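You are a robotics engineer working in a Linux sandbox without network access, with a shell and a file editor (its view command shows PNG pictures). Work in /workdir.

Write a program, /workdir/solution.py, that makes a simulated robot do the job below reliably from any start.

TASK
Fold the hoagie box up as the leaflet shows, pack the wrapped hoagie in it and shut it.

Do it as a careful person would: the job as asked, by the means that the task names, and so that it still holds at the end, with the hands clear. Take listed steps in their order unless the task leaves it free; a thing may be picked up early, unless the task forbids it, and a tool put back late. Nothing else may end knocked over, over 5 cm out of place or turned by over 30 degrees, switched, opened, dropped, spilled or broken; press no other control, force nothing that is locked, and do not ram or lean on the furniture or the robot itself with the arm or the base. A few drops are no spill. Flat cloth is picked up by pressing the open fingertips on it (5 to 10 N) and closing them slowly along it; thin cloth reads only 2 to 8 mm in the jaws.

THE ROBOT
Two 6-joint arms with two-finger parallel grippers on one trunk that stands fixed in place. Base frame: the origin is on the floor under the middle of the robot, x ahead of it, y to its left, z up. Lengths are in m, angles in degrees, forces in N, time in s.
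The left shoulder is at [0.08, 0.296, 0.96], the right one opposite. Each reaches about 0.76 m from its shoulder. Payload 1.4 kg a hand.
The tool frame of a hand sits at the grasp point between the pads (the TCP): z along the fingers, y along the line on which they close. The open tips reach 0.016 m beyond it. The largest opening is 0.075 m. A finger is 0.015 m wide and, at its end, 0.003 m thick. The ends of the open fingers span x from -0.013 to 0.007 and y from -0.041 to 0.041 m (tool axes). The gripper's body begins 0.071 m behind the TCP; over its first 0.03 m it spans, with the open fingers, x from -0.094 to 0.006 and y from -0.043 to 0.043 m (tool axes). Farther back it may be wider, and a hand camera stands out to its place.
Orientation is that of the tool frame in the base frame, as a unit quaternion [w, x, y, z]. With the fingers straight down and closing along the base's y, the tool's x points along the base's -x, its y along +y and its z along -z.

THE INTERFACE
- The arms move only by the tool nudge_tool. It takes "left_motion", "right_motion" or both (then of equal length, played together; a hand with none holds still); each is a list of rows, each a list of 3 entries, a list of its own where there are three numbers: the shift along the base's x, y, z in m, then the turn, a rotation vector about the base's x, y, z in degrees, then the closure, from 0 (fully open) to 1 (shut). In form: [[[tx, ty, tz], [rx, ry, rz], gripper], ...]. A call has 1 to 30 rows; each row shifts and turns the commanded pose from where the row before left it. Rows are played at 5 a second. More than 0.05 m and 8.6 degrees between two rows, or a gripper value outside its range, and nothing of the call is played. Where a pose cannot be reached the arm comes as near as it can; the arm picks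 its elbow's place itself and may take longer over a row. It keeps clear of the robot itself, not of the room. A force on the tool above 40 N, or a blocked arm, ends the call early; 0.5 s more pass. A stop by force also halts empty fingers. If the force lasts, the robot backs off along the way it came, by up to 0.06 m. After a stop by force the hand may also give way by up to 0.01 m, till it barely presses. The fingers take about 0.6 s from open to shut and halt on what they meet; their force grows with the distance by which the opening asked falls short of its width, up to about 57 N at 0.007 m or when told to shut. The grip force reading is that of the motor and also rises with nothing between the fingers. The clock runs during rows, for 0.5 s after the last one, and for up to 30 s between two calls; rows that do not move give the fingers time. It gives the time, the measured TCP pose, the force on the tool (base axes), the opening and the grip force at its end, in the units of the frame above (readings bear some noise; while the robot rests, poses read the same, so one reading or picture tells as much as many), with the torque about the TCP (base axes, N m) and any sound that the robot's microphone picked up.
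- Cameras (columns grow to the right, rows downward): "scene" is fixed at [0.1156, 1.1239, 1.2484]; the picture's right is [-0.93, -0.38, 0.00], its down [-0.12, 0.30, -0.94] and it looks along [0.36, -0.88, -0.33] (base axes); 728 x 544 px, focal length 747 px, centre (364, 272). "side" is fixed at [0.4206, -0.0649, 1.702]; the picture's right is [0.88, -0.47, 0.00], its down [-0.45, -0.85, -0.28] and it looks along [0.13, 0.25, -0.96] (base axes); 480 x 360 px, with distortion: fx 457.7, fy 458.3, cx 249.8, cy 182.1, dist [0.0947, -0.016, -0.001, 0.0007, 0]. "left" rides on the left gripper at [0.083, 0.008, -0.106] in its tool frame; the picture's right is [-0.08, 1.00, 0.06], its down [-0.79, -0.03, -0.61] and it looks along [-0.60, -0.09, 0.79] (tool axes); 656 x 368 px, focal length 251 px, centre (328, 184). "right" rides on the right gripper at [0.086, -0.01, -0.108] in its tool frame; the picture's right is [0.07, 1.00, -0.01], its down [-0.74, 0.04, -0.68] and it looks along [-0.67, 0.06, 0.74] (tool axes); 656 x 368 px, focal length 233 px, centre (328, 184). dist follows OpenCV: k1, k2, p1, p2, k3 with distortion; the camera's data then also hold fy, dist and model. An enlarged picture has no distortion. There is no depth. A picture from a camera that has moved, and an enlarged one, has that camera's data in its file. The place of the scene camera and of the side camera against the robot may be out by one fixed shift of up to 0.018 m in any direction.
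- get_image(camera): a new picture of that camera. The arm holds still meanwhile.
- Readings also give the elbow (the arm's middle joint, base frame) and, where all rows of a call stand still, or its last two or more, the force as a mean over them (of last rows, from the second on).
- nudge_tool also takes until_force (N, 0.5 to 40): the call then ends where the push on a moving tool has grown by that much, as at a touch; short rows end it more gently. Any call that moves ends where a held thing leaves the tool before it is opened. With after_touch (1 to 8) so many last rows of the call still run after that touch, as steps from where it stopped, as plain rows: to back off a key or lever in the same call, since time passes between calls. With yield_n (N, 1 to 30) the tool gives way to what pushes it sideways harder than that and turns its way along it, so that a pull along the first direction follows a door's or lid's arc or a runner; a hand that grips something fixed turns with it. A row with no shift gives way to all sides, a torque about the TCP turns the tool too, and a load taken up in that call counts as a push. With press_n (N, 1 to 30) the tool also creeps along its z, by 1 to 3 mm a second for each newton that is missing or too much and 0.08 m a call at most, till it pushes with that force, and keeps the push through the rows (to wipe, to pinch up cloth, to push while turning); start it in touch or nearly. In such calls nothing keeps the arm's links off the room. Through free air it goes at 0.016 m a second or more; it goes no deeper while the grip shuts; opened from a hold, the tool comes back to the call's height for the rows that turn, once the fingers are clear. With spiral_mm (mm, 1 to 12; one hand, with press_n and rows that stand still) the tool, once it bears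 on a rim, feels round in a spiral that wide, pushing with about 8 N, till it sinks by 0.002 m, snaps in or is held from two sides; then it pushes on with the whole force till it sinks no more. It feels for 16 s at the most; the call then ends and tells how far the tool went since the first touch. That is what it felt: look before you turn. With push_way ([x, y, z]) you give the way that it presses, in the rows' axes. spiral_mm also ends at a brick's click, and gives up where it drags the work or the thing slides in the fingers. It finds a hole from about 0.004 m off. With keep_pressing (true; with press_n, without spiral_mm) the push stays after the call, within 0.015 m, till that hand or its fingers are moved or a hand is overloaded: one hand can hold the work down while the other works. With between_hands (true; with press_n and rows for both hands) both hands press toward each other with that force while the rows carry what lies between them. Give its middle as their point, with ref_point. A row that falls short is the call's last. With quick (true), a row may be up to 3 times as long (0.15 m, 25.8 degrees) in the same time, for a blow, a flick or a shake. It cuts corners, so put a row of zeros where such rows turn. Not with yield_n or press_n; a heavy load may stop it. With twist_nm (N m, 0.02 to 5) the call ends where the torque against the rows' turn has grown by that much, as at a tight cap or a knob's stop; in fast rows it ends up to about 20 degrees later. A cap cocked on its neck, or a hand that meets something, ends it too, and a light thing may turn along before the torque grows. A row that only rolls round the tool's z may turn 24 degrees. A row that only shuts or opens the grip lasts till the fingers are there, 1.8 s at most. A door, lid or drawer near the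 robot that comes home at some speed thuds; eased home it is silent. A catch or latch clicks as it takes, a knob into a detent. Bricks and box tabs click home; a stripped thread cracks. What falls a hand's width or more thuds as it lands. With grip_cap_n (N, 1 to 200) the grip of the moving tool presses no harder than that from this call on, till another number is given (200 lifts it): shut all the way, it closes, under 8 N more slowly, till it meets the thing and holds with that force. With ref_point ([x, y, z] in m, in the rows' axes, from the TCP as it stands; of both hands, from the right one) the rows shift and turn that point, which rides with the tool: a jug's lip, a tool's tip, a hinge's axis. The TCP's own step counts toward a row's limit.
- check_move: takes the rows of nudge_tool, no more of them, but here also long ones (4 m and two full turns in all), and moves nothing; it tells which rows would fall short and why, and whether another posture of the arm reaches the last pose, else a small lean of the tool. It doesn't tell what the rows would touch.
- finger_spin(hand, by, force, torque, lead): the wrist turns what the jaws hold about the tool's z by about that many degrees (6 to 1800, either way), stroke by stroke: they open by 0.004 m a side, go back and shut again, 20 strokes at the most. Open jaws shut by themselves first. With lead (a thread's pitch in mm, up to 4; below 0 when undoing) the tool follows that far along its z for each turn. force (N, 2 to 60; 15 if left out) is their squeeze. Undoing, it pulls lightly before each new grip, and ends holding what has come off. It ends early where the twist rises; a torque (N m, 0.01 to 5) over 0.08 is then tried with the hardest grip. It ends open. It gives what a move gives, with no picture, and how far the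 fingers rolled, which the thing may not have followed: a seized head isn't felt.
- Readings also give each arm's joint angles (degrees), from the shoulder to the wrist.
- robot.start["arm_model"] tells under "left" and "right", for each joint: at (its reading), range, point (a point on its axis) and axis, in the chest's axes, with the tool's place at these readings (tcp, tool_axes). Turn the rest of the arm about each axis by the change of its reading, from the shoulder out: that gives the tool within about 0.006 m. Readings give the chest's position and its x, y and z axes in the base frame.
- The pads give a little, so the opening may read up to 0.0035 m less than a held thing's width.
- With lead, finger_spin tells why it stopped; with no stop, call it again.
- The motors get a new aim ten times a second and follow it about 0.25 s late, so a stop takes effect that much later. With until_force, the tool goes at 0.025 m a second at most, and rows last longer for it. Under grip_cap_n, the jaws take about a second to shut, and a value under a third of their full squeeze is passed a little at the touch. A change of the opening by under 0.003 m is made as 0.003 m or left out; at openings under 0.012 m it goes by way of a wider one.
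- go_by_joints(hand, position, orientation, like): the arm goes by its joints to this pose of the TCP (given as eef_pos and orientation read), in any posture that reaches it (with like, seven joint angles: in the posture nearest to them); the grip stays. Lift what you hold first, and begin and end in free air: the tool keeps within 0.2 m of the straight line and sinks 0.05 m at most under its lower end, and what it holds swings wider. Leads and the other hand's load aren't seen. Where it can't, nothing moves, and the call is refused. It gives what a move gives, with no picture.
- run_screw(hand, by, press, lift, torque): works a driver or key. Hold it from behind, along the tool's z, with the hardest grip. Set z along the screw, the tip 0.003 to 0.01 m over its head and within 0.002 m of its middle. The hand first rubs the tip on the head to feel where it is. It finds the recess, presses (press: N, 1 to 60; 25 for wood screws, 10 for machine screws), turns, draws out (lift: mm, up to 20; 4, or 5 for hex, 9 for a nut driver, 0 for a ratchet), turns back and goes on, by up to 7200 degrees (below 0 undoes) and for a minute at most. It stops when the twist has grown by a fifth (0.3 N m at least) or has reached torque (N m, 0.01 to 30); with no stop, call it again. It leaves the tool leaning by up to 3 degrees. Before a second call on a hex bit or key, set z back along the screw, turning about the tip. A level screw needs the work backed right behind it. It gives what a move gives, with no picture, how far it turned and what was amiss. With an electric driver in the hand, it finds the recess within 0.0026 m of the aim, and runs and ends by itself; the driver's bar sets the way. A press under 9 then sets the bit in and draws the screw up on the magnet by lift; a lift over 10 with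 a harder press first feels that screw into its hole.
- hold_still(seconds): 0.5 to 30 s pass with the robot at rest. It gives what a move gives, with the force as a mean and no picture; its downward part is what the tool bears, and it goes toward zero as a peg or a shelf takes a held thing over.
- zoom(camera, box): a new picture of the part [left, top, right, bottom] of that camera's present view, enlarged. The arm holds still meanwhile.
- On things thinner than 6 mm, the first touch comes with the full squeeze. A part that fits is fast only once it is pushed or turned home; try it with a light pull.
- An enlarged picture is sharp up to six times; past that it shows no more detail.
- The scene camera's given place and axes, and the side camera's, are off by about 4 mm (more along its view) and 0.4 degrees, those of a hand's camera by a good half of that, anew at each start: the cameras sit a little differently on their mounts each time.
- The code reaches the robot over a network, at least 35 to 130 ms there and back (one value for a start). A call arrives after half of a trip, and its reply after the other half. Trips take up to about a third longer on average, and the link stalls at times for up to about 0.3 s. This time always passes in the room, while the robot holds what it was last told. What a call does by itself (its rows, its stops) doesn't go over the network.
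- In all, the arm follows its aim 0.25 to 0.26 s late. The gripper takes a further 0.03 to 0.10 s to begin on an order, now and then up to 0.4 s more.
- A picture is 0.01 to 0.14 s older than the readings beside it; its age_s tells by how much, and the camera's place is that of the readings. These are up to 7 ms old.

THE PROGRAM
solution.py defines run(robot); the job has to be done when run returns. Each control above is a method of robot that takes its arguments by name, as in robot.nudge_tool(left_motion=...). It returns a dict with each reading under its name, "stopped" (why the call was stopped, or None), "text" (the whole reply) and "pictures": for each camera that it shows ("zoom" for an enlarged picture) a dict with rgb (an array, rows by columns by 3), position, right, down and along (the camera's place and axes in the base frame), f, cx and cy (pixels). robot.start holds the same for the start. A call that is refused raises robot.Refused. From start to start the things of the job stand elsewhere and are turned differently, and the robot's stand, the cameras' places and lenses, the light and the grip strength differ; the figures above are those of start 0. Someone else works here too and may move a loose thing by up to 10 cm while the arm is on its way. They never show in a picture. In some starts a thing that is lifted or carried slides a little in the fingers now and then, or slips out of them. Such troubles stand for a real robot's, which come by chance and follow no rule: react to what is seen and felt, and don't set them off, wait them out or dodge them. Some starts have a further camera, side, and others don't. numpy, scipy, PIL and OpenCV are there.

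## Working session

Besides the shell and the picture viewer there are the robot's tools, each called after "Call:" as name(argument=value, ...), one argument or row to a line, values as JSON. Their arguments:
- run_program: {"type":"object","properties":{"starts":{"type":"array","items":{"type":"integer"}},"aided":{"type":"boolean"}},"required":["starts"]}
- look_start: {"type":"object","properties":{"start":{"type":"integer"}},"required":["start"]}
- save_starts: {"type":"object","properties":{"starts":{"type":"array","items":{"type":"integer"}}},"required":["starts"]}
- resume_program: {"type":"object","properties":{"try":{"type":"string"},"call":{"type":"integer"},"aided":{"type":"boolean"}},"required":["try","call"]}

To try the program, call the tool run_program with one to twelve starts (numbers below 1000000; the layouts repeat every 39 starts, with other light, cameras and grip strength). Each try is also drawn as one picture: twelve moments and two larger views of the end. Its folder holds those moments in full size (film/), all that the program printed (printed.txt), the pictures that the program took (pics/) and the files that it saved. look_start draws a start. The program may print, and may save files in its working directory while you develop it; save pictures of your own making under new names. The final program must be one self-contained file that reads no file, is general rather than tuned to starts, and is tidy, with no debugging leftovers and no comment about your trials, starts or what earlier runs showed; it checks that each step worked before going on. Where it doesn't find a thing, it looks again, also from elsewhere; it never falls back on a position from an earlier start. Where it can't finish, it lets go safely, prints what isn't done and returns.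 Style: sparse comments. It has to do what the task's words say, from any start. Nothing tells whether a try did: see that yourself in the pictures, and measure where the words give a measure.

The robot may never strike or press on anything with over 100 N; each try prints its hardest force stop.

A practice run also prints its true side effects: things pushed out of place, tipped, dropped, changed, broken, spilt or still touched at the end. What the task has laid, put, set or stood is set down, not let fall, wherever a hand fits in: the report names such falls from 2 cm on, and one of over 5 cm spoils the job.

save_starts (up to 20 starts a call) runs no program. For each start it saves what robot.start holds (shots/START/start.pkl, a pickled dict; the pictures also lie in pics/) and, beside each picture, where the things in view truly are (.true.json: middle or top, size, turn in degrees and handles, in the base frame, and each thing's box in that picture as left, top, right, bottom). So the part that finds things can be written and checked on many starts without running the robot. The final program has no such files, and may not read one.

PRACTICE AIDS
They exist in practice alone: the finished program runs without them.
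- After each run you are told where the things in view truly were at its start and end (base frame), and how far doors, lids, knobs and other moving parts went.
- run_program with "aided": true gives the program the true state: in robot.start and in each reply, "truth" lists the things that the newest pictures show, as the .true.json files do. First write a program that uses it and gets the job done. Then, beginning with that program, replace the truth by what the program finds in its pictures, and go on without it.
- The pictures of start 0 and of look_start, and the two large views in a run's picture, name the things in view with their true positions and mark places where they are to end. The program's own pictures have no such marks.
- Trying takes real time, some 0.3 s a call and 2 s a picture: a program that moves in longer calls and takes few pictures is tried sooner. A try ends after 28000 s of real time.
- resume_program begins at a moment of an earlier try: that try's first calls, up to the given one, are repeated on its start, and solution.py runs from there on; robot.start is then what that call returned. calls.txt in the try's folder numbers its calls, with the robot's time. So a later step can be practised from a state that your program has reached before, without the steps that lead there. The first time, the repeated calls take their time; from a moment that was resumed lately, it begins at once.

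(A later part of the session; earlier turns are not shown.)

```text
truly, parts that move: hoagie box front wall turns from 90 (shut) to 0 (open) degrees: -0 at the start, -6 to 107.4 on the way, 89.3 at the end; hoagie box left front ear turns from 90 (shut) to 0 (open) degrees: -0 at the start, -0 to 145 on the way, 89.5 at the end; hoagie box right front ear turns from 90 (shut) to 0 (open) degrees: -0 at the start, -0 to 149.4 on the way, 89.5 at the end; hoagie box left outer wall turns from 90 (shut) to 0 (open) degrees: -0 at the start, -5.1 to 90.2 on the way, 89.6 at the end; hoagie box back wall turns from 90 (shut) to 0 (open) degrees: -0 at the start, -0.4 to 160.6 on the way, 91.1 at the end; hoagie box right outer wall turns from 90 (shut) to 0 (open) degrees: 0 at the start, -4.1 to 90 on the way, 89.6 at the end; hoagie box left wall top turns from 90 (shut) to 0 (open) degrees: 0 at the start, 0 to 89 on the way, 80.3 at the end; hoagie box right wall top turns from 90 (shut) to 0 (open) degrees: 0 at the start, -1.7 to 98 on the way, 80.4 at the end
The box is folded, packed and shut.

start 301: the program ran to its end; ended at 709 s after 565 calls; force stops 0; side effects: none; picture: runs/110_start301/film.png
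truly, at the start (base frame, m): hoagie box middle [0.434, 0.094, 0.75], turned -89.0 degrees; wrapped hoagie middle [0.617, -0.135, 0.771], turned 13.0 degrees; hoagie box inside top [0.438, 0.094, 0.752], turned -89.0 degrees; hoagie box front wall middle [0.351, 0.092, 0.75], turned to -0.0 degrees (shut 90.0, open 0.0); hoagie box left front ear middle [0.35, 0.228, 0.75], turned to -0.0 degrees (shut 90.0, open 0.0); hoagie box left outer wall middle [0.432, 0.24, 0.75], turned to -0.0 degrees (shut 90.0, open 0.0); hoagie box left wall top middle [0.431, 0.274, 0.75], turned to 0.0 degrees (shut 90.0, open 0.0); hoagie box right front ear middle [0.355, -0.043, 0.75], turned to -0.0 degrees (shut 90.0, open 0.0); hoagie box left inner wall middle [0.43, 0.307, 0.75], turned to 0.0 degrees (shut 90.0, open 0.0); hoagie box back wall middle [0.517, 0.095, 0.75], turned to -0.0 degrees (shut 90.0, open 0.0); hoagie box left back ear middle [0.513, 0.231, 0.75], turned to 0.0 degrees (shut 90.0, open 0.0); hoagie box right outer wall middle [0.437, -0.053, 0.75], turned to 0.0 degrees (shut 90.0, open 0.0); hoagie box right wall top middle [0.437, -0.086, 0.75], turned to 0.0 degrees (shut 90.0, open 0.0); hoagie box right back ear middle [0.518, -0.04, 0.75], turned to 0.0 degrees (shut 90.0, open 0.0); hoagie box right inner wall middle [0.438, -0.12, 0.75], turned to 0.0 degrees (shut 90.0, open 0.0); hoagie box lid middle [0.599, 0.097, 0.75], turned to -0.0 degrees (shut 90.0, open 0.0)
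truly, at the end (base frame, m): hoagie box middle [0.389, -0.001, 0.75], turned -89.0 degrees; wrapped hoagie middle [0.391, 0.002, 0.774], turned 89.0 degrees; hoagie box inside top [0.393, -0.001, 0.752], turned -89.0 degrees; hoagie box right wall top middle [0.39, -0.113, 0.812], turned to 80.5 degrees (shut 90.0, open 0.0); hoagie box left wall top middle [0.388, 0.112, 0.812], turned to 80.7 degrees (shut 90.0, open 0.0); hoagie box right outer wall middle [0.39, -0.117, 0.781], turned to 89.6 degrees (shut 90.0, open 0.0); hoagie box right front ear middle [0.361, -0.114, 0.779], turned to 89.5 degrees (shut 90.0, open 0.0); hoagie box left outer wall middle [0.388, 0.115, 0.781], turned to 89.6 degrees (shut 90.0, open 0.0); hoagie box left front ear middle [0.358, 0.112, 0.779], turned to 89.5 degrees (shut 90.0, open 0.0); hoagie box right inner wall middle [0.39, -0.109, 0.782], turned to 98.7 degrees (shut 90.0, open 0.0); hoagie box left inner wall middle [0.388, 0.108, 0.782], turned to 98.6 degrees (shut 90.0, open 0.0); hoagie box right lid wing middle [0.392, -0.103, 0.787], turned to 96.0 degrees (shut 90.0, open 0.0); hoagie box left lid wing middle [0.389, 0.102, 0.787], turned to 95.6 degrees (shut 90.0, open 0.0); hoagie box right back ear middle [0.419, -0.113, 0.779], turned to 89.5 degrees (shut 90.0, open 0.0); hoagie box left back ear middle [0.416, 0.112, 0.779], turned to 89.5 degrees (shut 90.0, open 0.0); hoagie box lid middle [0.389, -0.001, 0.809], turned to 91.5 degrees (shut 90.0, open 0.0)
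truly, parts that move: hoagie box front wall turns from 90 (shut) to 0 (open) degrees: -0 at the start, -6.3 to 107.7 on the way, 89.3 at the end; hoagie box left front ear turns from 90 (shut) to 0 (open) degrees: -0 at the start, -0 to 146.2 on the way, 89.5 at the end; hoagie box left outer wall turns from 90 (shut) to 0 (open) degrees: -0 at the start, -7 to 90.2 on the way, 89.6 at the end; hoagie box left wall top turns from 90 (shut) to 0 (open) degrees: 0 at the start, -2 to 98 on the way, 80.7 at the end; hoagie box right front ear turns from 90 (shut) to 0 (open) degrees: -0 at the start, -0 to 148.7 on the way, 89.5 at the end; hoagie box left inner wall turns from 90 (shut) to 0 (open) degrees: 0 at the start, 0 to 111.3 on the way, 98.6 at the end; hoagie box back wall turns from 90 (shut) to 0 (open) degrees: -0 at the start, -0.5 to 160.5 on the way, 91.1 at the end; hoagie box left back ear turns from 90 (shut) to 0 (open) degrees: 0 at the start, -76.6 to 144.6 on the way, 89.5 at the end
The box is folded, packed and shut.

start 304: the program ran to its end; ended at 737 s after 552 calls; force stops 0; side effects: none; picture: runs/110_start304/film.png
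truly, at the start (base frame, m): hoagie box middle [0.375, 0.257, 0.739], turned -104.0 degrees; wrapped hoagie middle [0.568, 0.033, 0.76], turned 15.0 degrees; hoagie box inside top [0.379, 0.256, 0.741], turned -104.0 degrees; hoagie box front wall middle [0.295, 0.277, 0.739], turned to -0.0 degrees (shut 90.0, open 0.0); hoagie box left front ear middle [0.328, 0.408, 0.739], turned to -0.0 degrees (shut 90.0, open 0.0); hoagie box left outer wall middle [0.41, 0.399, 0.739], turned to -0.0 degrees (shut 90.0, open 0.0); hoagie box left wall top middle [0.418, 0.432, 0.739], turned to 0.0 degrees (shut 90.0, open 0.0); hoagie box left inner wall middle [0.426, 0.464, 0.739], turned to 0.0 degrees (shut 90.0, open 0.0); hoagie box right front ear middle [0.264, 0.145, 0.739], turned to -0.0 degrees (shut 90.0, open 0.0); hoagie box left back ear middle [0.486, 0.369, 0.739], turned to 0.0 degrees (shut 90.0, open 0.0); hoagie box back wall middle [0.456, 0.237, 0.739], turned to -0.0 degrees (shut 90.0, open 0.0); hoagie box right outer wall middle [0.34, 0.115, 0.739], turned to 0.0 degrees (shut 90.0, open 0.0); hoagie box right wall top middle [0.332, 0.082, 0.739], turned to 0.0 degrees (shut 90.0, open 0.0); hoagie box right back ear middle [0.422, 0.106, 0.739], turned to 0.0 degrees (shut 90.0, open 0.0); hoagie box left lid wing middle [0.565, 0.341, 0.739], turned to 0.0 degrees (shut 90.0, open 0.0); hoagie box lid middle [0.535, 0.218, 0.739], turned to -0.0 degrees (shut 90.0, open 0.0)
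truly, at the end (base frame, m): hoagie box middle [0.389, 0.005, 0.739], turned -85.0 degrees; wrapped hoagie middle [0.387, 0.006, 0.763], turned 94.0 degrees; hoagie box inside top [0.393, 0.006, 0.741], turned -85.0 degrees; hoagie box right wall top middle [0.4, -0.107, 0.801], turned to 80.4 degrees (shut 90.0, open 0.0); hoagie box left wall top middle [0.379, 0.117, 0.801], turned to 80.2 degrees (shut 90.0, open 0.0); hoagie box right outer wall middle [0.4, -0.11, 0.77], turned to 89.6 degrees (shut 90.0, open 0.0); hoagie box left outer wall middle [0.379, 0.121, 0.77], turned to 89.6 degrees (shut 90.0, open 0.0); hoagie box right front ear middle [0.37, -0.11, 0.769], turned to 89.5 degrees (shut 90.0, open 0.0); hoagie box left front ear middle [0.35, 0.115, 0.769], turned to 89.5 degrees (shut 90.0, open 0.0); hoagie box right inner wall middle [0.399, -0.103, 0.772], turned to 98.8 degrees (shut 90.0, open 0.0); hoagie box left inner wall middle [0.38, 0.114, 0.772], turned to 99.0 degrees (shut 90.0, open 0.0); hoagie box right lid wing middle [0.4, -0.096, 0.776], turned to 96.0 degrees (shut 90.0, open 0.0); hoagie box left lid wing middle [0.381, 0.107, 0.776], turned to 95.9 degrees (shut 90.0, open 0.0); hoagie box right back ear middle [0.428, -0.104, 0.768], turned to 89.5 degrees (shut 90.0, open 0.0); hoagie box left back ear middle [0.408, 0.12, 0.768], turned to 89.5 degrees (shut 90.0, open 0.0); hoagie box lid middle [0.39, 0.005, 0.798], turned to 91.5 degrees (shut 90.0, open 0.0)
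truly, parts that move: hoagie box front wall turns from 90 (shut) to 0 (open) degrees: -0 at the start, -5.9 to 106.4 on the way, 89.3 at the end; hoagie box left front ear turns from 90 (shut) to 0 (open) degrees: -0 at the start, -0 to 150.3 on the way, 89.5 at the end; hoagie box left outer wall turns from 90 (shut) to 0 (open) degrees: -0 at the start, -6.9 to 90.3 on the way, 89.6 at the end; hoagie box left wall top turns from 90 (shut) to 0 (open) degrees: 0 at the start, -2.5 to 85.3 on the way, 80.2 at the end; hoagie box left inner wall turns from 90 (shut) to 0 (open) degrees: 0 at the start, 0 to 109.9 on the way, 99 at the end; hoagie box right front ear turns from 90 (shut) to 0 (open) degrees: -0 at the start, -0 to 151.9 on the way, 89.5 at the end; hoagie box left back ear turns from 90 (shut) to 0 (open) degrees: 0 at the start, -75.9 to 143 on the way, 89.5 at the end; hoagie box back wall turns from 90 (shut) to 0 (open) degrees: -0 at the start, -0.6 to 160.3 on the way, 91.1 at the end
The box is folded, packed and shut.

start 305: the program ran to its end; ended at 699 s after 543 calls; force stops 0; side effects: none; picture: runs/110_start305/film.png
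truly, at the start (base frame, m): hoagie box middle [0.395, 0.12, 0.741], turned -100.0 degrees; wrapped hoagie middle [0.595, -0.178, 0.762], turned -37.0 degrees; hoagie box inside top [0.399, 0.12, 0.743], turned -100.0 degrees; hoagie box front wall middle [0.314, 0.135, 0.741], turned to -0.0 degrees (shut 90.0, open 0.0); hoagie box left front ear middle [0.338, 0.268, 0.741], turned to -0.0 degrees (shut 90.0, open 0.0); hoagie box left outer wall middle [0.42, 0.265, 0.741], turned to -0.0 degrees (shut 90.0, open 0.0); hoagie box back wall middle [0.477, 0.106, 0.741], turned to -0.0 degrees (shut 90.0, open 0.0); hoagie box left wall top middle [0.426, 0.298, 0.741], turned to 0.0 degrees (shut 90.0, open 0.0); hoagie box left back ear middle [0.499, 0.24, 0.741], turned to 0.0 degrees (shut 90.0, open 0.0); hoagie box left inner wall middle [0.432, 0.331, 0.741], turned to 0.0 degrees (shut 90.0, open 0.0); hoagie box right front ear middle [0.291, 0.001, 0.741], turned to -0.0 degrees (shut 90.0, open 0.0); hoagie box right outer wall middle [0.37, -0.024, 0.741], turned to 0.0 degrees (shut 90.0, open 0.0); hoagie box lid middle [0.557, 0.092, 0.741], turned to -0.0 degrees (shut 90.0, open 0.0); hoagie box right back ear middle [0.452, -0.027, 0.741], turned to 0.0 degrees (shut 90.0, open 0.0); hoagie box left lid wing middle [0.579, 0.217, 0.741], turned to 0.0 degrees (shut 90.0, open 0.0); hoagie box right wall top middle [0.364, -0.057, 0.741], turned to 0.0 degrees (shut 90.0, open 0.0)
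truly, at the end (base frame, m): hoagie box middle [0.392, 0.005, 0.741], turned -86.0 degrees; wrapped hoagie middle [0.394, 0.012, 0.765], turned 93.0 degrees; hoagie box inside top [0.396, 0.006, 0.743], turned -86.0 degrees; hoagie box left wall top middle [0.384, 0.118, 0.803], turned to 80.3 degrees (shut 90.0, open 0.0); hoagie box right wall top middle [0.401, -0.107, 0.803], turned to 80.7 degrees (shut 90.0, open 0.0); hoagie box left outer wall middle [0.383, 0.121, 0.772], turned to 89.6 degrees (shut 90.0, open 0.0); hoagie box left front ear middle [0.354, 0.115, 0.77], turned to 89.5 degrees (shut 90.0, open 0.0); hoagie box right outer wall middle [0.401, -0.11, 0.772], turned to 89.6 degrees (shut 90.0, open 0.0); hoagie box right front ear middle [0.371, -0.109, 0.77], turned to 89.5 degrees (shut 90.0, open 0.0); hoagie box left inner wall middle [0.384, 0.114, 0.773], turned to 98.9 degrees (shut 90.0, open 0.0); hoagie box right inner wall middle [0.4, -0.103, 0.773], turned to 98.5 degrees (shut 90.0, open 0.0); hoagie box left lid wing middle [0.386, 0.108, 0.778], turned to 94.8 degrees (shut 90.0, open 0.0); hoagie box right lid wing middle [0.401, -0.097, 0.778], turned to 95.5 degrees (shut 90.0, open 0.0); hoagie box left back ear middle [0.412, 0.12, 0.77], turned to 89.5 degrees (shut 90.0, open 0.0); hoagie box right back ear middle [0.429, -0.105, 0.77], turned to 89.5 degrees (shut 90.0, open 0.0); hoagie box lid middle [0.392, 0.005, 0.8], turned to 91.5 degrees (shut 90.0, open 0.0)
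truly, parts that move: hoagie box front wall turns from 90 (shut) to 0 (open) degrees: -0 at the start, -6.1 to 108.2 on the way, 89.3 at the end; hoagie box left front ear turns from 90 (shut) to 0 (open) degrees: -0 at the start, -0 to 147.6 on the way, 89.5 at the end; hoagie box left outer wall turns from 90 (shut) to 0 (open) degrees: -0 at the start, -5.9 to 90.3 on the way, 89.6 at the end; hoagie box back wall turns from 90 (shut) to 0 (open) degrees: -0 at the start, -1 to 160 on the way, 91.1 at the end; hoagie box left wall top turns from 90 (shut) to 0 (open) degrees: 0 at the start, -2.7 to 83.6 on the way, 80.3 at the end; hoagie box left back ear turns from 90 (shut) to 0 (open) degrees: 0 at the start, -74.9 to 139.2 on the way, 89.5 at the end; hoagie box left inner wall turns from 90 (shut) to 0 (open) degrees: 0 at the start, 0 to 110.4 on the way, 98.9 at the end; hoagie box right front ear turns from 90 (shut) to 0 (open) degrees: -0 at the start, -0 to 152 on the way, 89.5 at the end
The box is folded, packed and shut.

start 306: the program ran to its end; ended at 726 s after 537 calls; force stops 0; side effects: none; picture: runs/110_start306/film.png
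truly, at the start (base frame, m): hoagie box middle [0.361, 0.151, 0.749], turned -100.0 degrees; wrapped hoagie middle [0.555, -0.097, 0.77], turned -27.0 degrees; hoagie box inside top [0.365, 0.15, 0.75], turned -100.0 degrees; hoagie box left front ear middle [0.304, 0.298, 0.749], turned to -0.0 degrees (shut 90.0, open 0.0); hoagie box front wall middle [0.28, 0.165, 0.749], turned to -0.0 degrees (shut 90.0, open 0.0); hoagie box left outer wall middle [0.386, 0.295, 0.749], turned to -0.0 degrees (shut 90.0, open 0.0); hoagie box left wall top middle [0.392, 0.329, 0.749], turned to 0.0 degrees (shut 90.0, open 0.0); hoagie box left inner wall middle [0.397, 0.362, 0.749], turned to 0.0 degrees (shut 90.0, open 0.0); hoagie box left back ear middle [0.465, 0.271, 0.749], turned to 0.0 degrees (shut 90.0, open 0.0); hoagie box back wall middle [0.443, 0.137, 0.749], turned to -0.0 degrees (shut 90.0, open 0.0); hoagie box right front ear middle [0.258, 0.031, 0.749], turned to -0.0 degrees (shut 90.0, open 0.0); hoagie box left lid wing middle [0.545, 0.248, 0.749], turned to 0.0 degrees (shut 90.0, open 0.0); hoagie box right outer wall middle [0.336, 0.007, 0.749], turned to 0.0 degrees (shut 90.0, open 0.0); hoagie box lid middle [0.523, 0.123, 0.749], turned to -0.0 degrees (shut 90.0, open 0.0); hoagie box right back ear middle [0.419, 0.004, 0.749], turned to 0.0 degrees (shut 90.0, open 0.0); hoagie box right wall top middle [0.33, -0.027, 0.749], turned to 0.0 degrees (shut 90.0, open 0.0)
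truly, at the end (base frame, m): hoagie box middle [0.39, 0.008, 0.749], turned -88.0 degrees; wrapped hoagie middle [0.389, 0.01, 0.773], turned 90.0 degrees; hoagie box inside top [0.394, 0.008, 0.75], turned -88.0 degrees; hoagie box right wall top middle [0.394, -0.105, 0.811], turned to 80.3 degrees (shut 90.0, open 0.0); hoagie box left wall top middle [0.386, 0.12, 0.811], turned to 80.4 degrees (shut 90.0, open 0.0); hoagie box right front ear middle [0.364, -0.106, 0.778], turned to 89.5 degrees (shut 90.0, open 0.0); hoagie box right outer wall middle [0.394, -0.108, 0.78], turned to 89.6 degrees (shut 90.0, open 0.0); hoagie box right inner wall middle [0.394, -0.101, 0.781], turned to 98.9 degrees (shut 90.0, open 0.0); hoagie box left outer wall middle [0.386, 0.124, 0.78], turned to 89.6 degrees (shut 90.0, open 0.0); hoagie box right lid wing middle [0.395, -0.095, 0.785], turned to 95.1 degrees (shut 90.0, open 0.0); hoagie box left front ear middle [0.356, 0.119, 0.778], turned to 89.5 degrees (shut 90.0, open 0.0); hoagie box left inner wall middle [0.386, 0.116, 0.781], turned to 98.8 degrees (shut 90.0, open 0.0); hoagie box left lid wing middle [0.388, 0.11, 0.786], turned to 95.4 degrees (shut 90.0, open 0.0); hoagie box right back ear middle [0.423, -0.104, 0.778], turned to 89.5 degrees (shut 90.0, open 0.0); hoagie box left back ear middle [0.415, 0.121, 0.778], turned to 89.5 degrees (shut 90.0, open 0.0); hoagie box lid middle [0.391, 0.008, 0.808], turned to 91.5 degrees (shut 90.0, open 0.0)
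truly, parts that move: hoagie box left front ear turns from 90 (shut) to 0 (open) degrees: -0 at the start, -0 to 148 on the way, 89.5 at the end; hoagie box front wall turns from 90 (shut) to 0 (open) degrees: -0 at the start, -6.1 to 107.4 on the way, 89.3 at the end; hoagie box left outer wall turns from 90 (shut) to 0 (open) degrees: -0 at the start, -5.1 to 90 on the way, 89.6 at the end; hoagie box left wall top turns from 90 (shut) to 0 (open) degrees: 0 at the start, -0.4 to 85.9 on the way, 80.4 at the end; hoagie box left inner wall turns from 90 (shut) to 0 (open) degrees: 0 at the start, 0 to 109.9 on the way, 98.8 at the end; hoagie box left back ear turns from 90 (shut) to 0 (open) degrees: 0 at the start, -77.6 to 145.4 on the way, 89.5 at the end; hoagie box back wall turns from 90 (shut) to 0 (open) degrees: -0 at the start, -0.4 to 160.8 on the way, 91.1 at the end; hoagie box right front ear turns from 90 (shut) to 0 (open) degrees: -0 at the start, -0 to 152.8 on the way, 89.5 at the end
The box is folded, packed and shut.
```

```bash
cd /workdir && sed -n 1,10p src/e_job.py && sed -n 60,158p src/e_job.py && sed -n 606,673p src/e_job.py && sed -n 884,898p src/e_job.py; awk '$2>440' runs/110_start294/calls.txt | awk '{printf "%s:%s:%s ", $1,$2,substr($4,1,1)}'
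```

```text
# ---------------------------------------------------------------- finding the things

SURVEY = [Pose(p, hand(*lean)) for p, lean in (
    ((-50, 115, 110), (-20, -20, 0)), ((-40, 130, 80), (-40, -20, -90)), ((40, 150, 110), (0, -50, -90)),
    ((0, 160, 95), (-10, -58, 0)), ((0, 150, 110), (-30, -45, 60)), ((-30, 230, 90), (8, -20, 85)),
    ((-20, 130, 85), (-30, 0, 0)), ((-50, 120, 90), (0, -20, -90)), ((-65, 165, 140), (0, -12, -50)))]



# ---------------------------------------------------------------- the hoagie

def see_hoagie(rig, about):
    """The hoagie's x, y and yaw, counted so that it points away from the right arm."""
    views = [rig.view(name, vec(*about[:2], rig.table + 30), 250) for name in CAMERAS[rig.flat:]]
    spot = find_hoagie(views, rig.mean[:N_BOX], rig.table + 23)
    if spot is not None:
        least = np.degrees(np.arctan2(spot[1] + 300, spot[0] - 60)) - 75
        spot[2] = least + (spot[2] - least) % 180
    return spot


def seek_hoagie(rig, about=None):
    spot = None if about is None else see_hoagie(rig, about)
    for x, y, yaw in (480, -200, 10), (430, -300, 10), (480, -100, 10) if rig.flat else (rig['x'] - 40, -140, 80), (330, -250, 10):
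        if spot is None:
            rig.go(-1, rig.over(-1, (x, y, yaw), Pose((0, 0, 170), hand(-20, 0, 0), 75)))
            spot = see_hoagie(rig, vec(x, y) + 130 * vec(*cs(yaw + 15)))
    if spot is None:
        raise Failed('the hoagie was not found')
    return spot


def hoagie_grasp(rig, spot):
    """The reachable grasp nearest to the middle of the hoagie, in the hoagie's axes."""
    ways = product((0, 10, 25, 45, 60, 75), (22, 28, 35, 40), (0, 6, -6, 12, -12, 17, -17), (0, 10, -10))
    for along, lean, roll, spin in sorted(ways, key=lambda w: np.abs(w) @ (1, 1, 5, 4)):
        pose = Pose(vec(5 - along, 0, max(7, 3 + .65 * abs(roll))), Rz(spin) @ Rx(roll) @ hand(-lean, 0, 0), 75)
        origin, axes, mirror = rig.frame(-1, spot)
        R = axes @ pose.R @ mirror
        if np.allclose(reachable(-1, origin + axes @ pose.p, R), R):
            return pose
    raise Failed('the hoagie is out of reach')


def close_gently(rig, firm):
    """The hoagie dents at about 7 N. The jaws settle a little above or below their cap, so a slack hold is taken anew."""
    for attempt in range(3):
        if attempt:
            rig.grip(-1, 64)
        rig.grip(-1, 0, grip_cap_n=6 if firm else 5)
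        rig.wait(1)
        if rig.squeeze(-1) > (4.5 if firm else 2.5):
            break
    rig.carrying = 30 < rig.opening(-1) < 60


def take_hoagie(rig, spot, gap=75, ahead=None):
    """Come down on the hoagie, looking on the way, and grasp it; for a lift, so far ahead of its label.
    Gives the grasp, in the hoagie's axes."""
    for _ in range(7):
        rig.go(-1, rig.over(-1, spot, shifted(hoagie_grasp(rig, spot), (-25, 0, 88))))
        spot, before = seek_hoagie(rig, spot), spot
        if np.linalg.norm(spot - before) > 15:
            continue
        middle, grasp = spot, shifted(gaping(hoagie_grasp(rig, spot), gap), (ahead or 0, 0, 0))
        if ahead is not None:
            rig.go(-1, rig.over(-1, spot, Pose(vec(25, 0, 85), DOWN, gap)))
            middle = centre_on_label(rig.view('right'), spot, rig.table + 45)
        rig.reach(-1, rig.over(-1, middle, shifted(grasp, (0, 0, 55))), step=20)
        spot, before = seek_hoagie(rig, spot), spot
        if np.linalg.norm(spot - before) < 15:
            rig.reach(-1, rig.over(-1, middle, grasp), rounds=2, limit=10)
            close_gently(rig, ahead is not None)
            if rig.carrying:
                return gaping(grasp, 0)
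            leave_hoagie(rig, gap)
    raise Failed('the hoagie could not be grasped')


def leave_hoagie(rig, gap=72):
    here, rig.carrying = gaping(rig.at(-1), gap), False
    rig.go(-1, here, here)
    rig.go(-1, shifted(here, (0, 0, 55)), backed(shifted(here, (0, 0, 55)), 40), grip_cap_n=200)


def slide_hoagie(rig, spot, *goals):
    grasp = shifted(take_hoagie(rig, spot), (0, 0, 3))
    with suppress(Slipped):
        rig.reach(-1, *(rig.over(-1, goal, grasp) for goal in goals), step=15, rounds=2)
    leave_hoagie(rig)
    return seek_hoagie(rig, rig.real(-1)[0])


def clear_the_way(rig):
    """Slide the hoagie over the table to where it is out of the way and easy to reach."""
    spot, x = seek_hoagie(rig), work_spot(rig)[0]
    for _ in range(5):
        corners = np.array(list(product((-88, 88), (-25, 25), (0,)))) @ Rz(spot[2]).T + spot
        if corners[:, 0].min() > x + 112 and corners[:, 1].max() < -115 and spot[0] < x + 250:
            rig.go(-1, rig.over(-1, (430, -170, 0), Pose((0, 0, 140), hand(-10, 0, -30))))
            return
        spot = slide_hoagie(rig, spot, (x + 220, np.clip(spot[1], -230, -190), 10))
    raise Failed('the hoagie could not be moved out of the way')


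# ---------------------------------------------------------------- getting hold of the flat blank

# ---------------------------------------------------------------- packing

def bring_back(rig):
    if (abs(rig.mean[SPOT] - work_spot(rig)) > (35, 45, 12)).any():
        rig.watch(1, -1)
        take_front(rig, 1)
        leave_front(rig)


def wrapper_end(rig):
    """The row of the right camera's picture in which the near end of the held hoagie lies."""
    red = rig.view('right').red
    rows = np.nonzero(red[:250, 220:440] > np.median(red) + .4)[0]
    return np.percentile(np.r_[0, rows], 5)


def carried(grasp, u, v, z):
    return shifted(turned(grasp, (0, 0, 0), Rz(-90)), (u, v, z))


def lift_in(rig, grasp):
    """Lift the hoagie over the side wall. If it tips in the jaws, put it back and tell how to shift the grasp."""
    here, before = rig.at(-1), wrapper_end(rig)
    rig.reach(-1, shifted(here, (0, 0, 20)), carried(grasp, -3, 240, 35), carried(grasp, -3, 228, 90), step=20, rounds=2)
    change = wrapper_end(rig) - before
    if not -44 < change < 18:
        rig.reach(-1, carried(grasp, -3, 245, 35), shifted(here, (0, 0, 8)), rounds=2)
        return 6 * np.sign(change)
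    rig.reach(-1, carried(grasp, -3, 0, 90), step=25, rounds=2)
    rig.reach(-1, carried(grasp, 0, 0, 40), rounds=2)
    rig.reach(-1, carried(grasp, 2, 0, 4), rounds=2)
    return 0


def pack(rig):
    beside, spot, ahead = vec(*work_spot(rig)) + (25, -255, 84), seek_hoagie(rig), 0
    for attempt in range(12):
        u, v, _ = rig.over(-1, spot, Pose(vec(4, 0, 0), DOWN)).p
        outside = abs(u) > 60 or abs(v) > 115
        if abs(u) < 30 and abs(v) < 9 + attempt:
            rig.watch(-1)
            rig.look()
            return
        if outside and np.linalg.norm(spot - beside) > 40:
            spot = slide_hoagie(rig, spot, *[beside + (90, 0, -40)] * int(u > 150), beside)
            rig.look()
            continue
        if outside:
            bring_back(rig)
        grasp = take_hoagie(rig, spot, 75 if outside else 68, ahead)
        with suppress(Slipped):
            if outside:
                ahead += lift_in(rig, grasp)
            else:
                rig.reach(-1, shifted(rig.at(-1), (0, 0, 12)), step=8, rounds=2)
                rig.reach(-1, carried(grasp, 0, 3, 12), carried(grasp, 2, 3, 4), rounds=2)
        leave_hoagie(rig, 66)
        rig.look()
        spot = seek_hoagie(rig, rig.real(-1)[0])
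    raise Failed('the hoagie could not be put in the box')


# ---------------------------------------------------------------- the lid

BACKSTOP = Pose(vec(60, 55, 24), Rz(-8) @ hand(0, -56, 0))
LID_HINGE = vec(52.5, 0, 62.6)


STEPS = [('finding the box', 0, survey),
         ('moving the hoagie aside', 0, clear_the_way),
         ('folding the back wall', 0, fold_back_wall),
         ('folding the front wall', 0, take_front, -1),
         ('folding the left back ear', -1, fold_back_ear, 1),
         ('folding the right back ear', 1, fold_back_ear, -1),
         ('folding the right front ear', 1, fold_ear, -1, 'front ear'),
         ('folding the left front ear', -1, fold_ear, 1, 'front ear'),
         ('folding the left side wall', -1, fold_side_wall, 1),
         ('folding the right side wall', 1, fold_side_wall, -1),
         ('packing the hoagie', 0, pack),
         ('folding the wings', 0, fold_wings),
         ('folding the tuck flap', 0, fold_tuck),
         ('shutting the lid', 0, shut_lid)]

360:440.8:h 361:442.4:n 362:443.6:n 363:444.5:n 364:444.6:g 365:444.6:g 366:444.7:z 367:447.6:n 368:450.4:n 369:453.4:n 370:454.3:n 371:455.4:n 372:459.5:n 373:460.5:n 374:461.3:n 375:462.7:n 376:464.8:n 377:465.8:n 378:467.8:n 379:467.8:g 380:467.9:g 381:468.0:z 382:469.8:n 383:470.8:n 384:473.6:n 385:474.8:n 386:476.4:n 387:476.4:g 388:476.5:g 389:476.6:z 390:479.1:n 391:480.1:n 392:481.3:n 393:484.2:n 394:484.3:g 395:484.4:g 396:484.4:z 397:486.3:n 398:486.4:g 399:486.5:g 400:486.6:z 401:488.8:n 402:488.9:g 403:488.9:g 404:489.0:z 405:490.6:n 406:491.4:n 407:492.2:n 408:492.2:g 409:492.3:g 410:492.4:z 411:494.6:n 412:495.4:n 413:498.0:n 414:499.6:h 415:503.5:n 416:504.2:n 417:505.2:n 418:506.8:n 419:506.9:g 420:506.9:g 421:507.0:z 422:507.5:g 423:507.6:g 424:507.7:z 425:508.6:n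 426:508.7:g 427:508.7:g 428:508.8:z 429:510.4:n 430:510.5:g 431:511.7:n 432:511.8:g 433:511.8:g 434:511.9:z 435:514.2:n 436:514.9:n 437:517.1:n 438:518.7:h 439:518.7:g 440:520.5:n 441:521.3:n 442:521.3:g 443:523.7:n 444:524.5:n 445:526.3:n 446:527.0:n 447:528.4:n 448:529.2:n 449:530.2:n 450:531.7:n 451:531.8:g 452:531.9:g 453:531.9:z 454:532.2:g 455:532.2:g 456:532.3:z 457:533.9:n 458:533.9:g 459:534.0:g 460:534.1:z 461:535.9:n 462:535.9:g 463:537.1:n 464:537.9:n 465:538.7:n 466:538.7:g 467:538.8:g 468:538.9:z 469:541.2:n 470:542.1:n 471:543.7:n 472:545.3:h 473:546.4:n 474:547.9:n 475:549.1:n 476:549.9:n 477:550.8:n 478:552.4:n 479:552.5:g 480:552.5:g 481:552.6:z 482:552.8:g 483:552.9:g 484:553.0:z 485:554.4:n 486:554.5:g 487:554.6:g 488:554.6:z 489:555.9:n 490:555.9:g 491:556.0:g 492:556.1:z 493:557.3:n 494:557.4:g 495:557.4:g 496:557.5:z 497:558.8:n 498:558.8:g 499:558.9:g 500:559.0:z 501:560.2:n 502:560.3:g 503:560.4:g 504:560.4:z 505:561.7:n 506:561.8:g 507:561.8:g 508:561.9:z 509:563.5:n 510:563.6:g 511:564.8:n 512:565.6:n 513:565.6:g 514:565.7:g 515:565.8:z 516:567.2:n 517:567.3:g 518:567.4:g 519:567.4:z 520:569.1:n 521:570.9:n 522:572.4:n 523:574.2:n 524:577.4:n 525:577.5:g 526:577.5:g 527:577.6:z 528:579.4:n 529:579.4:g 530:579.5:g 531:579.6:z 532:582.9:n 533:583.0:g 534:583.0:g 535:583.1:z 536:584.6:n 537:584.7:g 538:584.8:g 539:584.8:z 540:586.3:n 541:586.4:g 542:586.4:g 543:586.5:z 544:588.0:n 545:588.1:g 546:588.2:g 547:588.3:z 548:589.8:n 549:589.8:g 550:589.9:g 551:590.0:z 552:591.5:n 553:591.6:g 554:591.7:g 555:591.7:z 556:593.2:n 557:593.2:g 558:593.3:g 559:593.4:z 560:595.1:n 561:596.8:n 562:598.4:n 563:600.2:n 564:603.4:n 565:603.4:g 566:603.5:g 567:603.6:z 568:605.5:n 569:605.5:g 570:605.6:g 571:605.7:z 572:609.1:n 573:609.2:g 574:609.2:g 575:609.3:z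 576:610.6:n 577:610.6:g 578:610.7:g 579:610.8:z 580:612.3:n 581:612.4:g 582:612.4:g 583:612.5:z 584:614.0:n 585:614.1:g 586:614.2:g 587:614.2:z 588:615.5:n 589:615.6:g 590:615.6:g 591:615.7:z 592:617.0:n 593:617.1:g 594:617.1:g 595:617.2:z 596:618.5:n 597:618.5:g 598:618.6:g 599:618.7:z 600:620.3:n 601:622.1:n 602:623.7:n 603:625.4:n 604:628.4:n 
```

View /workdir/runs/110_start294/film.png

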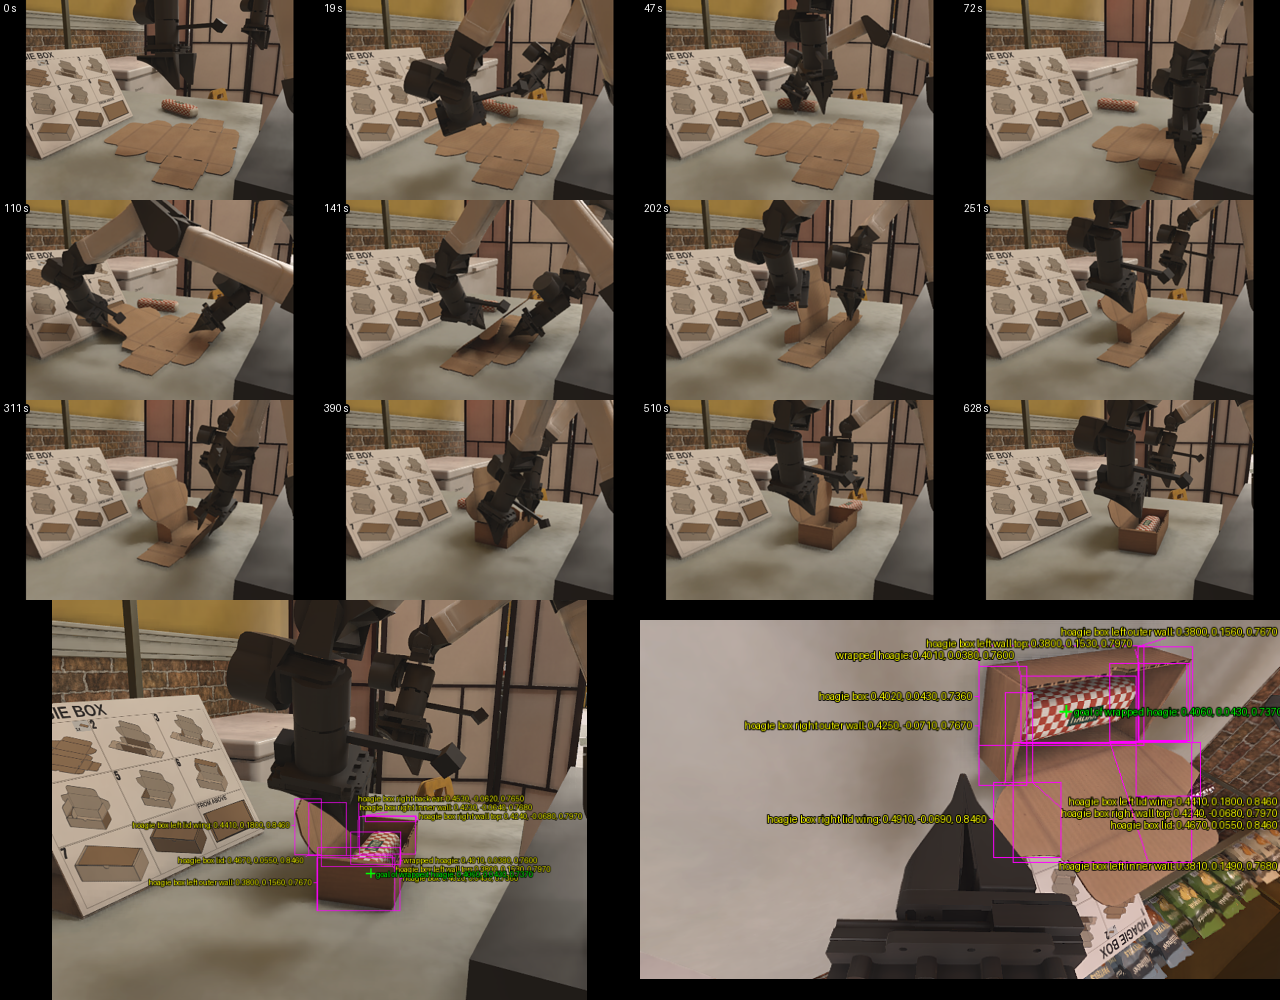

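```bash
cd /workdir && awk '/^def find_hoagie|^def centre_on_label|^def hoagie_|^def wrapper/{p=1} /^def |^class /{if($0!~/hoagie|label|wrapper/)p=0} p' src/c_vis.py; grep -n "^def \|^class \|^[A-Z_]* = " src/c_vis.py | cut -c1-90; ls runs/110_start294/pics/*.png | tail -125 | xargs -n1 basename | sed 's/.png//' | tr '\n' ' '
```

```text
def wrapper_points():
    x, a = (g.ravel() for g in np.meshgrid(np.linspace(-78, 78, 27), np.arange(0, 360, 20)))
    c, s = cs(a + x * 7)
    return np.c_[x, 27 * np.sign(c) * abs(c) ** .7, 22 * np.sign(s) * abs(s) ** .7], np.c_[0 * x, c, s]


WRAPPER, WRAPPER_OUT = wrapper_points()


def find_hoagie(views, box, z):
    """The x, y and yaw of the hoagie, whose middle is at height z."""
    frames, masks, seeds = panel_frames(box), [], []
    table = np.stack(np.meshgrid(np.arange(350, 750, 20), np.arange(-350, 450, 20), box[2]), -1).reshape(-1, 3)
    views = [v for v in views if v.within(v.project(table)).sum() > 20]
    for view in views:
        mask = chequered(view, z + 22, view.project(table))
        masks.append(cv2.GaussianBlur(mask.astype(np.float32), (0, 0), 3) - .45)
        seeds += [view.on_level(c, z) for c in cv2.connectedComponentsWithStats(mask)[3][1:]]

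    def misfit(spot):
        R, total = Rz(spot[2]), 0
        points = WRAPPER @ R.T + vec(*spot[:2], z)
        for view, mask in zip(views, masks):
            facing = np.maximum((unit(view.eye - points) * (WRAPPER_OUT @ R.T)).sum(1), 0)
            seen = view.shows(points) & (cast(frames, view.eye, points).min(0) > 1)
            total += (facing * seen) @ pick(mask, view.project(points)) / facing.sum()
        return -total

    seeds = [vec(x, y, yaw) for x, y, _ in seeds if 150 < x < 900 and abs(y) < 550 for yaw in range(0, 180, 20)]
    if not seeds:
        return None
    best = min(seeds, key=misfit)
    for size in (15, -10, 5):
        options = {'initial_simplex': np.vstack([best, best + size * np.eye(3)]), 'xatol': .3, 'fatol': 1}
        best = minimize(misfit, best, method='Nelder-Mead', options=options).x
    return best if misfit(best) < -.15 else None


def centre_on_label(view, spot, top):
    """The dark label on top of the wrapper tells the hoagie's middle better than its outline does."""
    grid = np.stack(np.meshgrid(np.arange(-52, 53), np.arange(-16, 17), top), -1)[:, :, 0] @ Rz(spot[2]).T + vec(*spot[:2], 0)
    bright = np.log(pick(view.rgb[..., 0].astype(np.float32), view.project(grid)) + 6)
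    dark = cv2.erode(bright, np.ones((5, 5))) < np.percentile(bright, 75) - .75
    share = cv2.blur(dark.astype(np.float32), (51, 23), borderType=cv2.BORDER_CONSTANT)
    return vec(*grid[16, share.max(0).argmax(), :2], spot[2]) if share.max() > .5 else spot
6:CAMERAS = ('left', 'right', 'scene')
7:ERRORS = {name: slice(N_BOX + 15 * i, N_BOX + 15 * i + 15) for i, name in enumerate(CAME
8:HAND_SPREAD = vec(1.5, 1.5, 1.5, 3, 3, 3, 10, 10, 10, 2, 2, 2, .25, .25, .25)
9:FIXED_SPREAD = vec(*[.01] * 6, 10, 10, 10, 4, 4, 6, .4, .4, .4)
10:HAND_PLAY = vec(.12, .12, .12, .3, .3, .3, .5, .5, .5, *[.01] * 6)
11:FIXED_PLAY = vec(*[.01] * 6, .7, .7, .7, *[.01] * 6)
14:class View:
63:def pick(image, pixels):
68:class Edges:
120:def missing_card(view, state):
132:def fit(views, mean, cov, start):
158:def sweep(view, state, span, turn):
175:def table_edge(views, state):
195:def wrapper_points():
204:def chequered(view, z, table):
219:def find_hoagie(views, box, z):
248:def centre_on_label(view, spot, top):
435_left 436_right 437_zoom 439_left 440_right 441_zoom 443_left 444_right 445_zoom 449_left 450_right 451_zoom 460_left 461_right 462_zoom 463_left 464_right 465_zoom 467_left 468_right 469_zoom 472_right 474_left 475_right 476_zoom 481_right 484_right 493_left 494_right 495_zoom 496_left 497_right 498_zoom 500_left 501_right 502_zoom 504_right 509_left 510_right 511_zoom 522_left 523_right 524_zoom 525_left 526_right 527_zoom 529_left 530_right 531_zoom 533_left 534_right 535_zoom 537_left 538_right 539_zoom 541_left 542_right 543_zoom 545_left 546_right 547_zoom 549_left 550_right 551_zoom 553_right 556_left 557_right 558_zoom 561_left 562_right 563_zoom 569_left 570_right 571_zoom 573_left 574_right 575_zoom 577_left 578_right 579_zoom 581_left 582_right 583_zoom 585_left 586_right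 587_zoom 589_left 590_right 591_zoom 593_left 594_right 595_zoom 597_left 598_right 599_zoom 601_left 602_right 603_zoom 610_left 611_right 612_zoom 614_left 615_right 616_zoom 618_left 619_right 620_zoom 622_left 623_right 624_zoom 626_left 627_right 628_zoom 630_left 631_right 632_zoom 634_left 635_right 636_zoom 638_left 639_right 640_zoom 642_left 643_right 644_zoom 
```

```bash
cd /workdir && sed -n 14,66p src/c_vis.py; sed -n 204,217p src/c_vis.py; grep -n "def view" -A22 src/d_rig.py; grep -n "def over" -A8 src/d_rig.py; cat dev/build.py; python - <<'E'
from PIL import Image,ImageDraw
d='runs/110_start294/pics/'
ns=[496,500,525,529,533,537]
M=Image.new('RGB',(1320,6*264))
for i,n in enumerate(ns):
    for j,c in enumerate(['left','right','zoom']):
        im=Image.open(f'{d}{n+j}_{c}.png').convert('RGB'); im.thumbnail((470,264))
        ImageDraw.Draw(im).text((4,4),f'{n+j}_{c}',fill='yellow'); M.paste(im,(470*j,264*i))
M.save('/tmp/m294.png')
E
```

```text
class View:
    """One picture, its camera and the spheres that stand for the arms in it."""

    def __init__(self, name, picture, read_poses, errors, spheres):
        self.name, self.rgb = name, np.asarray(picture['rgb'])
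        self.f, self.centre = picture['f'], vec(picture['cx'], picture['cy']) - .5
        light = np.log(cv2.GaussianBlur(self.rgb.astype(np.float32), (0, 0), .9) + 6)
        self.warm = light[..., 0] - light[..., 2]
        self.red = light[..., 0] - light[..., 1]
        self.light = light.mean(-1)
        eye = np.array(picture['position']) * 1000
        axes = Rotation.from_matrix(np.array([picture[k] for k in ('right', 'down', 'along')]).T).as_matrix()
        self.side = {'left': 1, 'right': -1}.get(name, 0)
        self.carrier = tip, R = read_poses[self.side] if self.side else (eye, axes)
        self.mount = (eye - tip) @ R, R.T @ axes
        self.adjust(errors)
        self.spheres, self.radii = (spheres[:, :3] - self.eye) @ self.R, spheres[:, 3]

    def adjust(self, errors):
        """Place the camera, and note how each of its errors would move it further."""
        tip, R = bent(self.side, *self.carrier, errors[:6]) if self.side else self.carrier
        eye = tip + R @ (self.mount[0] + errors[9:12])
        self.eye, self.R = eye + errors[6:9], R @ rot(errors[12:]) @ self.mount[1]
        self.sway = np.zeros((15, 6))
        self.sway[6:9, :3], self.sway[9:12, :3], self.sway[12:, 3:] = np.eye(3), R.T, R.T / 57.3
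        if self.side:
            points, axes = arm_axes(self.side, tip, R)
            self.sway[:6] = np.c_[np.cross(axes, eye - points), axes] / 57.3

    def project(self, points):
        q = (points - self.eye) @ self.R
        return self.centre + self.f * q[..., :2] / np.maximum(q[..., 2:], 1)

    def on_level(self, pixel, z):
        ray = self.R @ vec(*(pixel - self.centre), self.f)
        return self.eye + ray * (z - self.eye[2]) / min(ray[2], -1e-3)

    def within(self, pixels, margin=0):
        return ((pixels >= margin) & (pixels <= vec(*self.light.shape[::-1]) - 1 - margin)).all(-1)

    def shows(self, points):
        ray = (points - self.eye) @ self.R
        outside = (self.spheres ** 2).sum(1) - self.radii ** 2
        along = unit(ray) @ self.spheres.T
        near = np.clip(along, 0, np.linalg.norm(ray, axis=-1, keepdims=True))
        hidden = ((outside > 0) & (outside - 2 * near * along + near ** 2 < 0)).any(-1)
        return ~hidden & self.within(self.project(points), 4)


def pick(image, pixels):
    p = pixels.reshape(len(pixels), -1, 2).astype(np.float32)
    return cv2.remap(image, p, None, cv2.INTER_LINEAR, borderMode=cv2.BORDER_REPLICATE).reshape(pixels.shape[:-1])

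def chequered(view, z, table):
    """Where the view shows red and white checks of the size that the wrapper's have at height z."""
    grey, light = (np.percentile(pick(im, table[view.within(table)]), 35) for im in (view.red, view.light))
    rows, columns = np.indices(view.red.shape)
    sink = -np.dstack([columns - view.centre[0], rows - view.centre[1], 0 * rows + view.f]) @ view.R[2]
    check, mask = 15 * sink / max(view.eye[2] - z, 60), np.zeros(rows.shape, np.uint8)
    for cell in (7, 11, 17, 25, 37):
        square = np.ones((cell, cell), np.uint8)
        red, pale, white = (cv2.morphologyEx(im, op, square) for im, op in (
            (view.red, cv2.MORPH_CLOSE), (view.red, cv2.MORPH_OPEN), (view.light, cv2.MORPH_CLOSE)))
        found = (red > grey + .22) & (red > pale + .12) & (white > light - .55)
        mask |= cv2.morphologyEx(found.astype(np.uint8), cv2.MORPH_OPEN, square) & (cell < 2.2 * check)
    return mask

227:    def view(self, name, about=None, size=300):
228-        if name == 'scene' and about is not None:
229-            wide, full = self.scene, vec(*np.shape(self.scene['rgb'])[1::-1])
230-            q = np.array([wide[k] for k in ('right', 'down', 'along')]) @ (about - 1000 * np.array(wide['position']))
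231-            half = full / 2 * min(2 * wide['f'] * size / q[2] / full[0], 1)
232-            centre = np.clip(vec(wide['cx'], wide['cy']) + wide['f'] * q[:2] / q[2], half, full - half)
233-            picture = self.robot.zoom(camera=name, box=[int(a) for a in (*centre - half, *centre + half)])['pictures']['zoom']
234-        else:
235-            picture = self.robot.get_image(camera=name)['pictures'][name]
236-        spheres = np.vstack([arm_spheres(s, *self.real(s), self.opening(s)) for s in HAND])
237-        return View(name, picture, {s: self.read(s) for s in HAND}, self.mean[ERRORS[name]], spheres)
238-
239-    def prior(self, expected, resting):
240-        spreads = {'x': (None, 7), 'y': (None, 7), 'yaw': (None, 3)}
241-        if not self.flat:
242-            spreads.update({key: (None, 3) for key in KEYS[6:]}, z=(0, 99), roll=(0, .4), pitch=(0, .7))
243-        mean, cov = self.mean.copy(), self.cov.copy()
244-        for key, (value, spread) in {**spreads, **self.fixed, **expected}.items():
245-            i = IX[key]
246-            cov[i] = cov[:, i] = 0
247-            cov[i, i] = spread ** 2
248-            if value is not None:
249-                mean[i] = value + self.table * (key == 'z')
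89:    def over(self, s, spot, pose):
90-        """The pose that is written for a thing standing at this x, y and yaw."""
91-        (origin, axes, _), (there, its_axes, _) = self.frame(s), self.frame(s, spot)
92-        return pose._replace(p=(there + its_axes @ pose.p - origin) @ axes, R=axes.T @ its_axes @ pose.R)
93-
94-    def panel(self, s, name, changes=()):
95-        state = self.mean[:N_BOX] - np.r_[self.mean[:2], self.table, 0, 0, self['yaw'], np.zeros(16)]
96-        for key, value in dict(changes).items():
97-            state[IX[key]] = value
"""build.py [truth=1] [err=0] [last=N] [run=NNN_startK step=I]"""
import sys,pickle,re,glob
A=dict(a.split('=') for a in sys.argv[1:]); rd=lambda f:open('/workdir/'+f).read()
def source(A):
    head=''.join(rd('src/'+f) for f in ('a_geo.py','b_arm.py','c_vis.py','d_rig.py')); job=rd('src/e_job.py'); res=None
    for name in A['run'].split(',') if 'run' in A else []:
        d=glob.glob(f"/workdir/runs/{name.replace('_start','_').replace('_','_start')}")[0]; t,r=pickle.load(open(d+'/cp.pkl','rb'))[int(A['step'])]; res={**(res or {}),t:r}
        L=open(d+'/calls.txt').read().splitlines(); print(d.split('/')[-1],t,[l[:60] for l in L if 'image' not in l and 'zoom' not in l and any(abs(float(x)-t)<.3 for x in re.findall(r'(\d+\.\d+) s',l))])
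    n=head.count('\n')
    return head+job+f"\nJOB0, JOB1, USE_TRUTH, SHOW_ERR, LAST, RELOOK, RESUME = {n}, {n+job.count(chr(10))}, {A.get('truth',0)}, {A.get('err',0)}, {A.get('last',99)}, {A.get('relook',0)}, {res!r}\n"+rd('dev/harness.py')
if __name__=='__main__': s=source(A); compile(s,'s','exec'); open('/workdir/solution.py','w').write(s)
```

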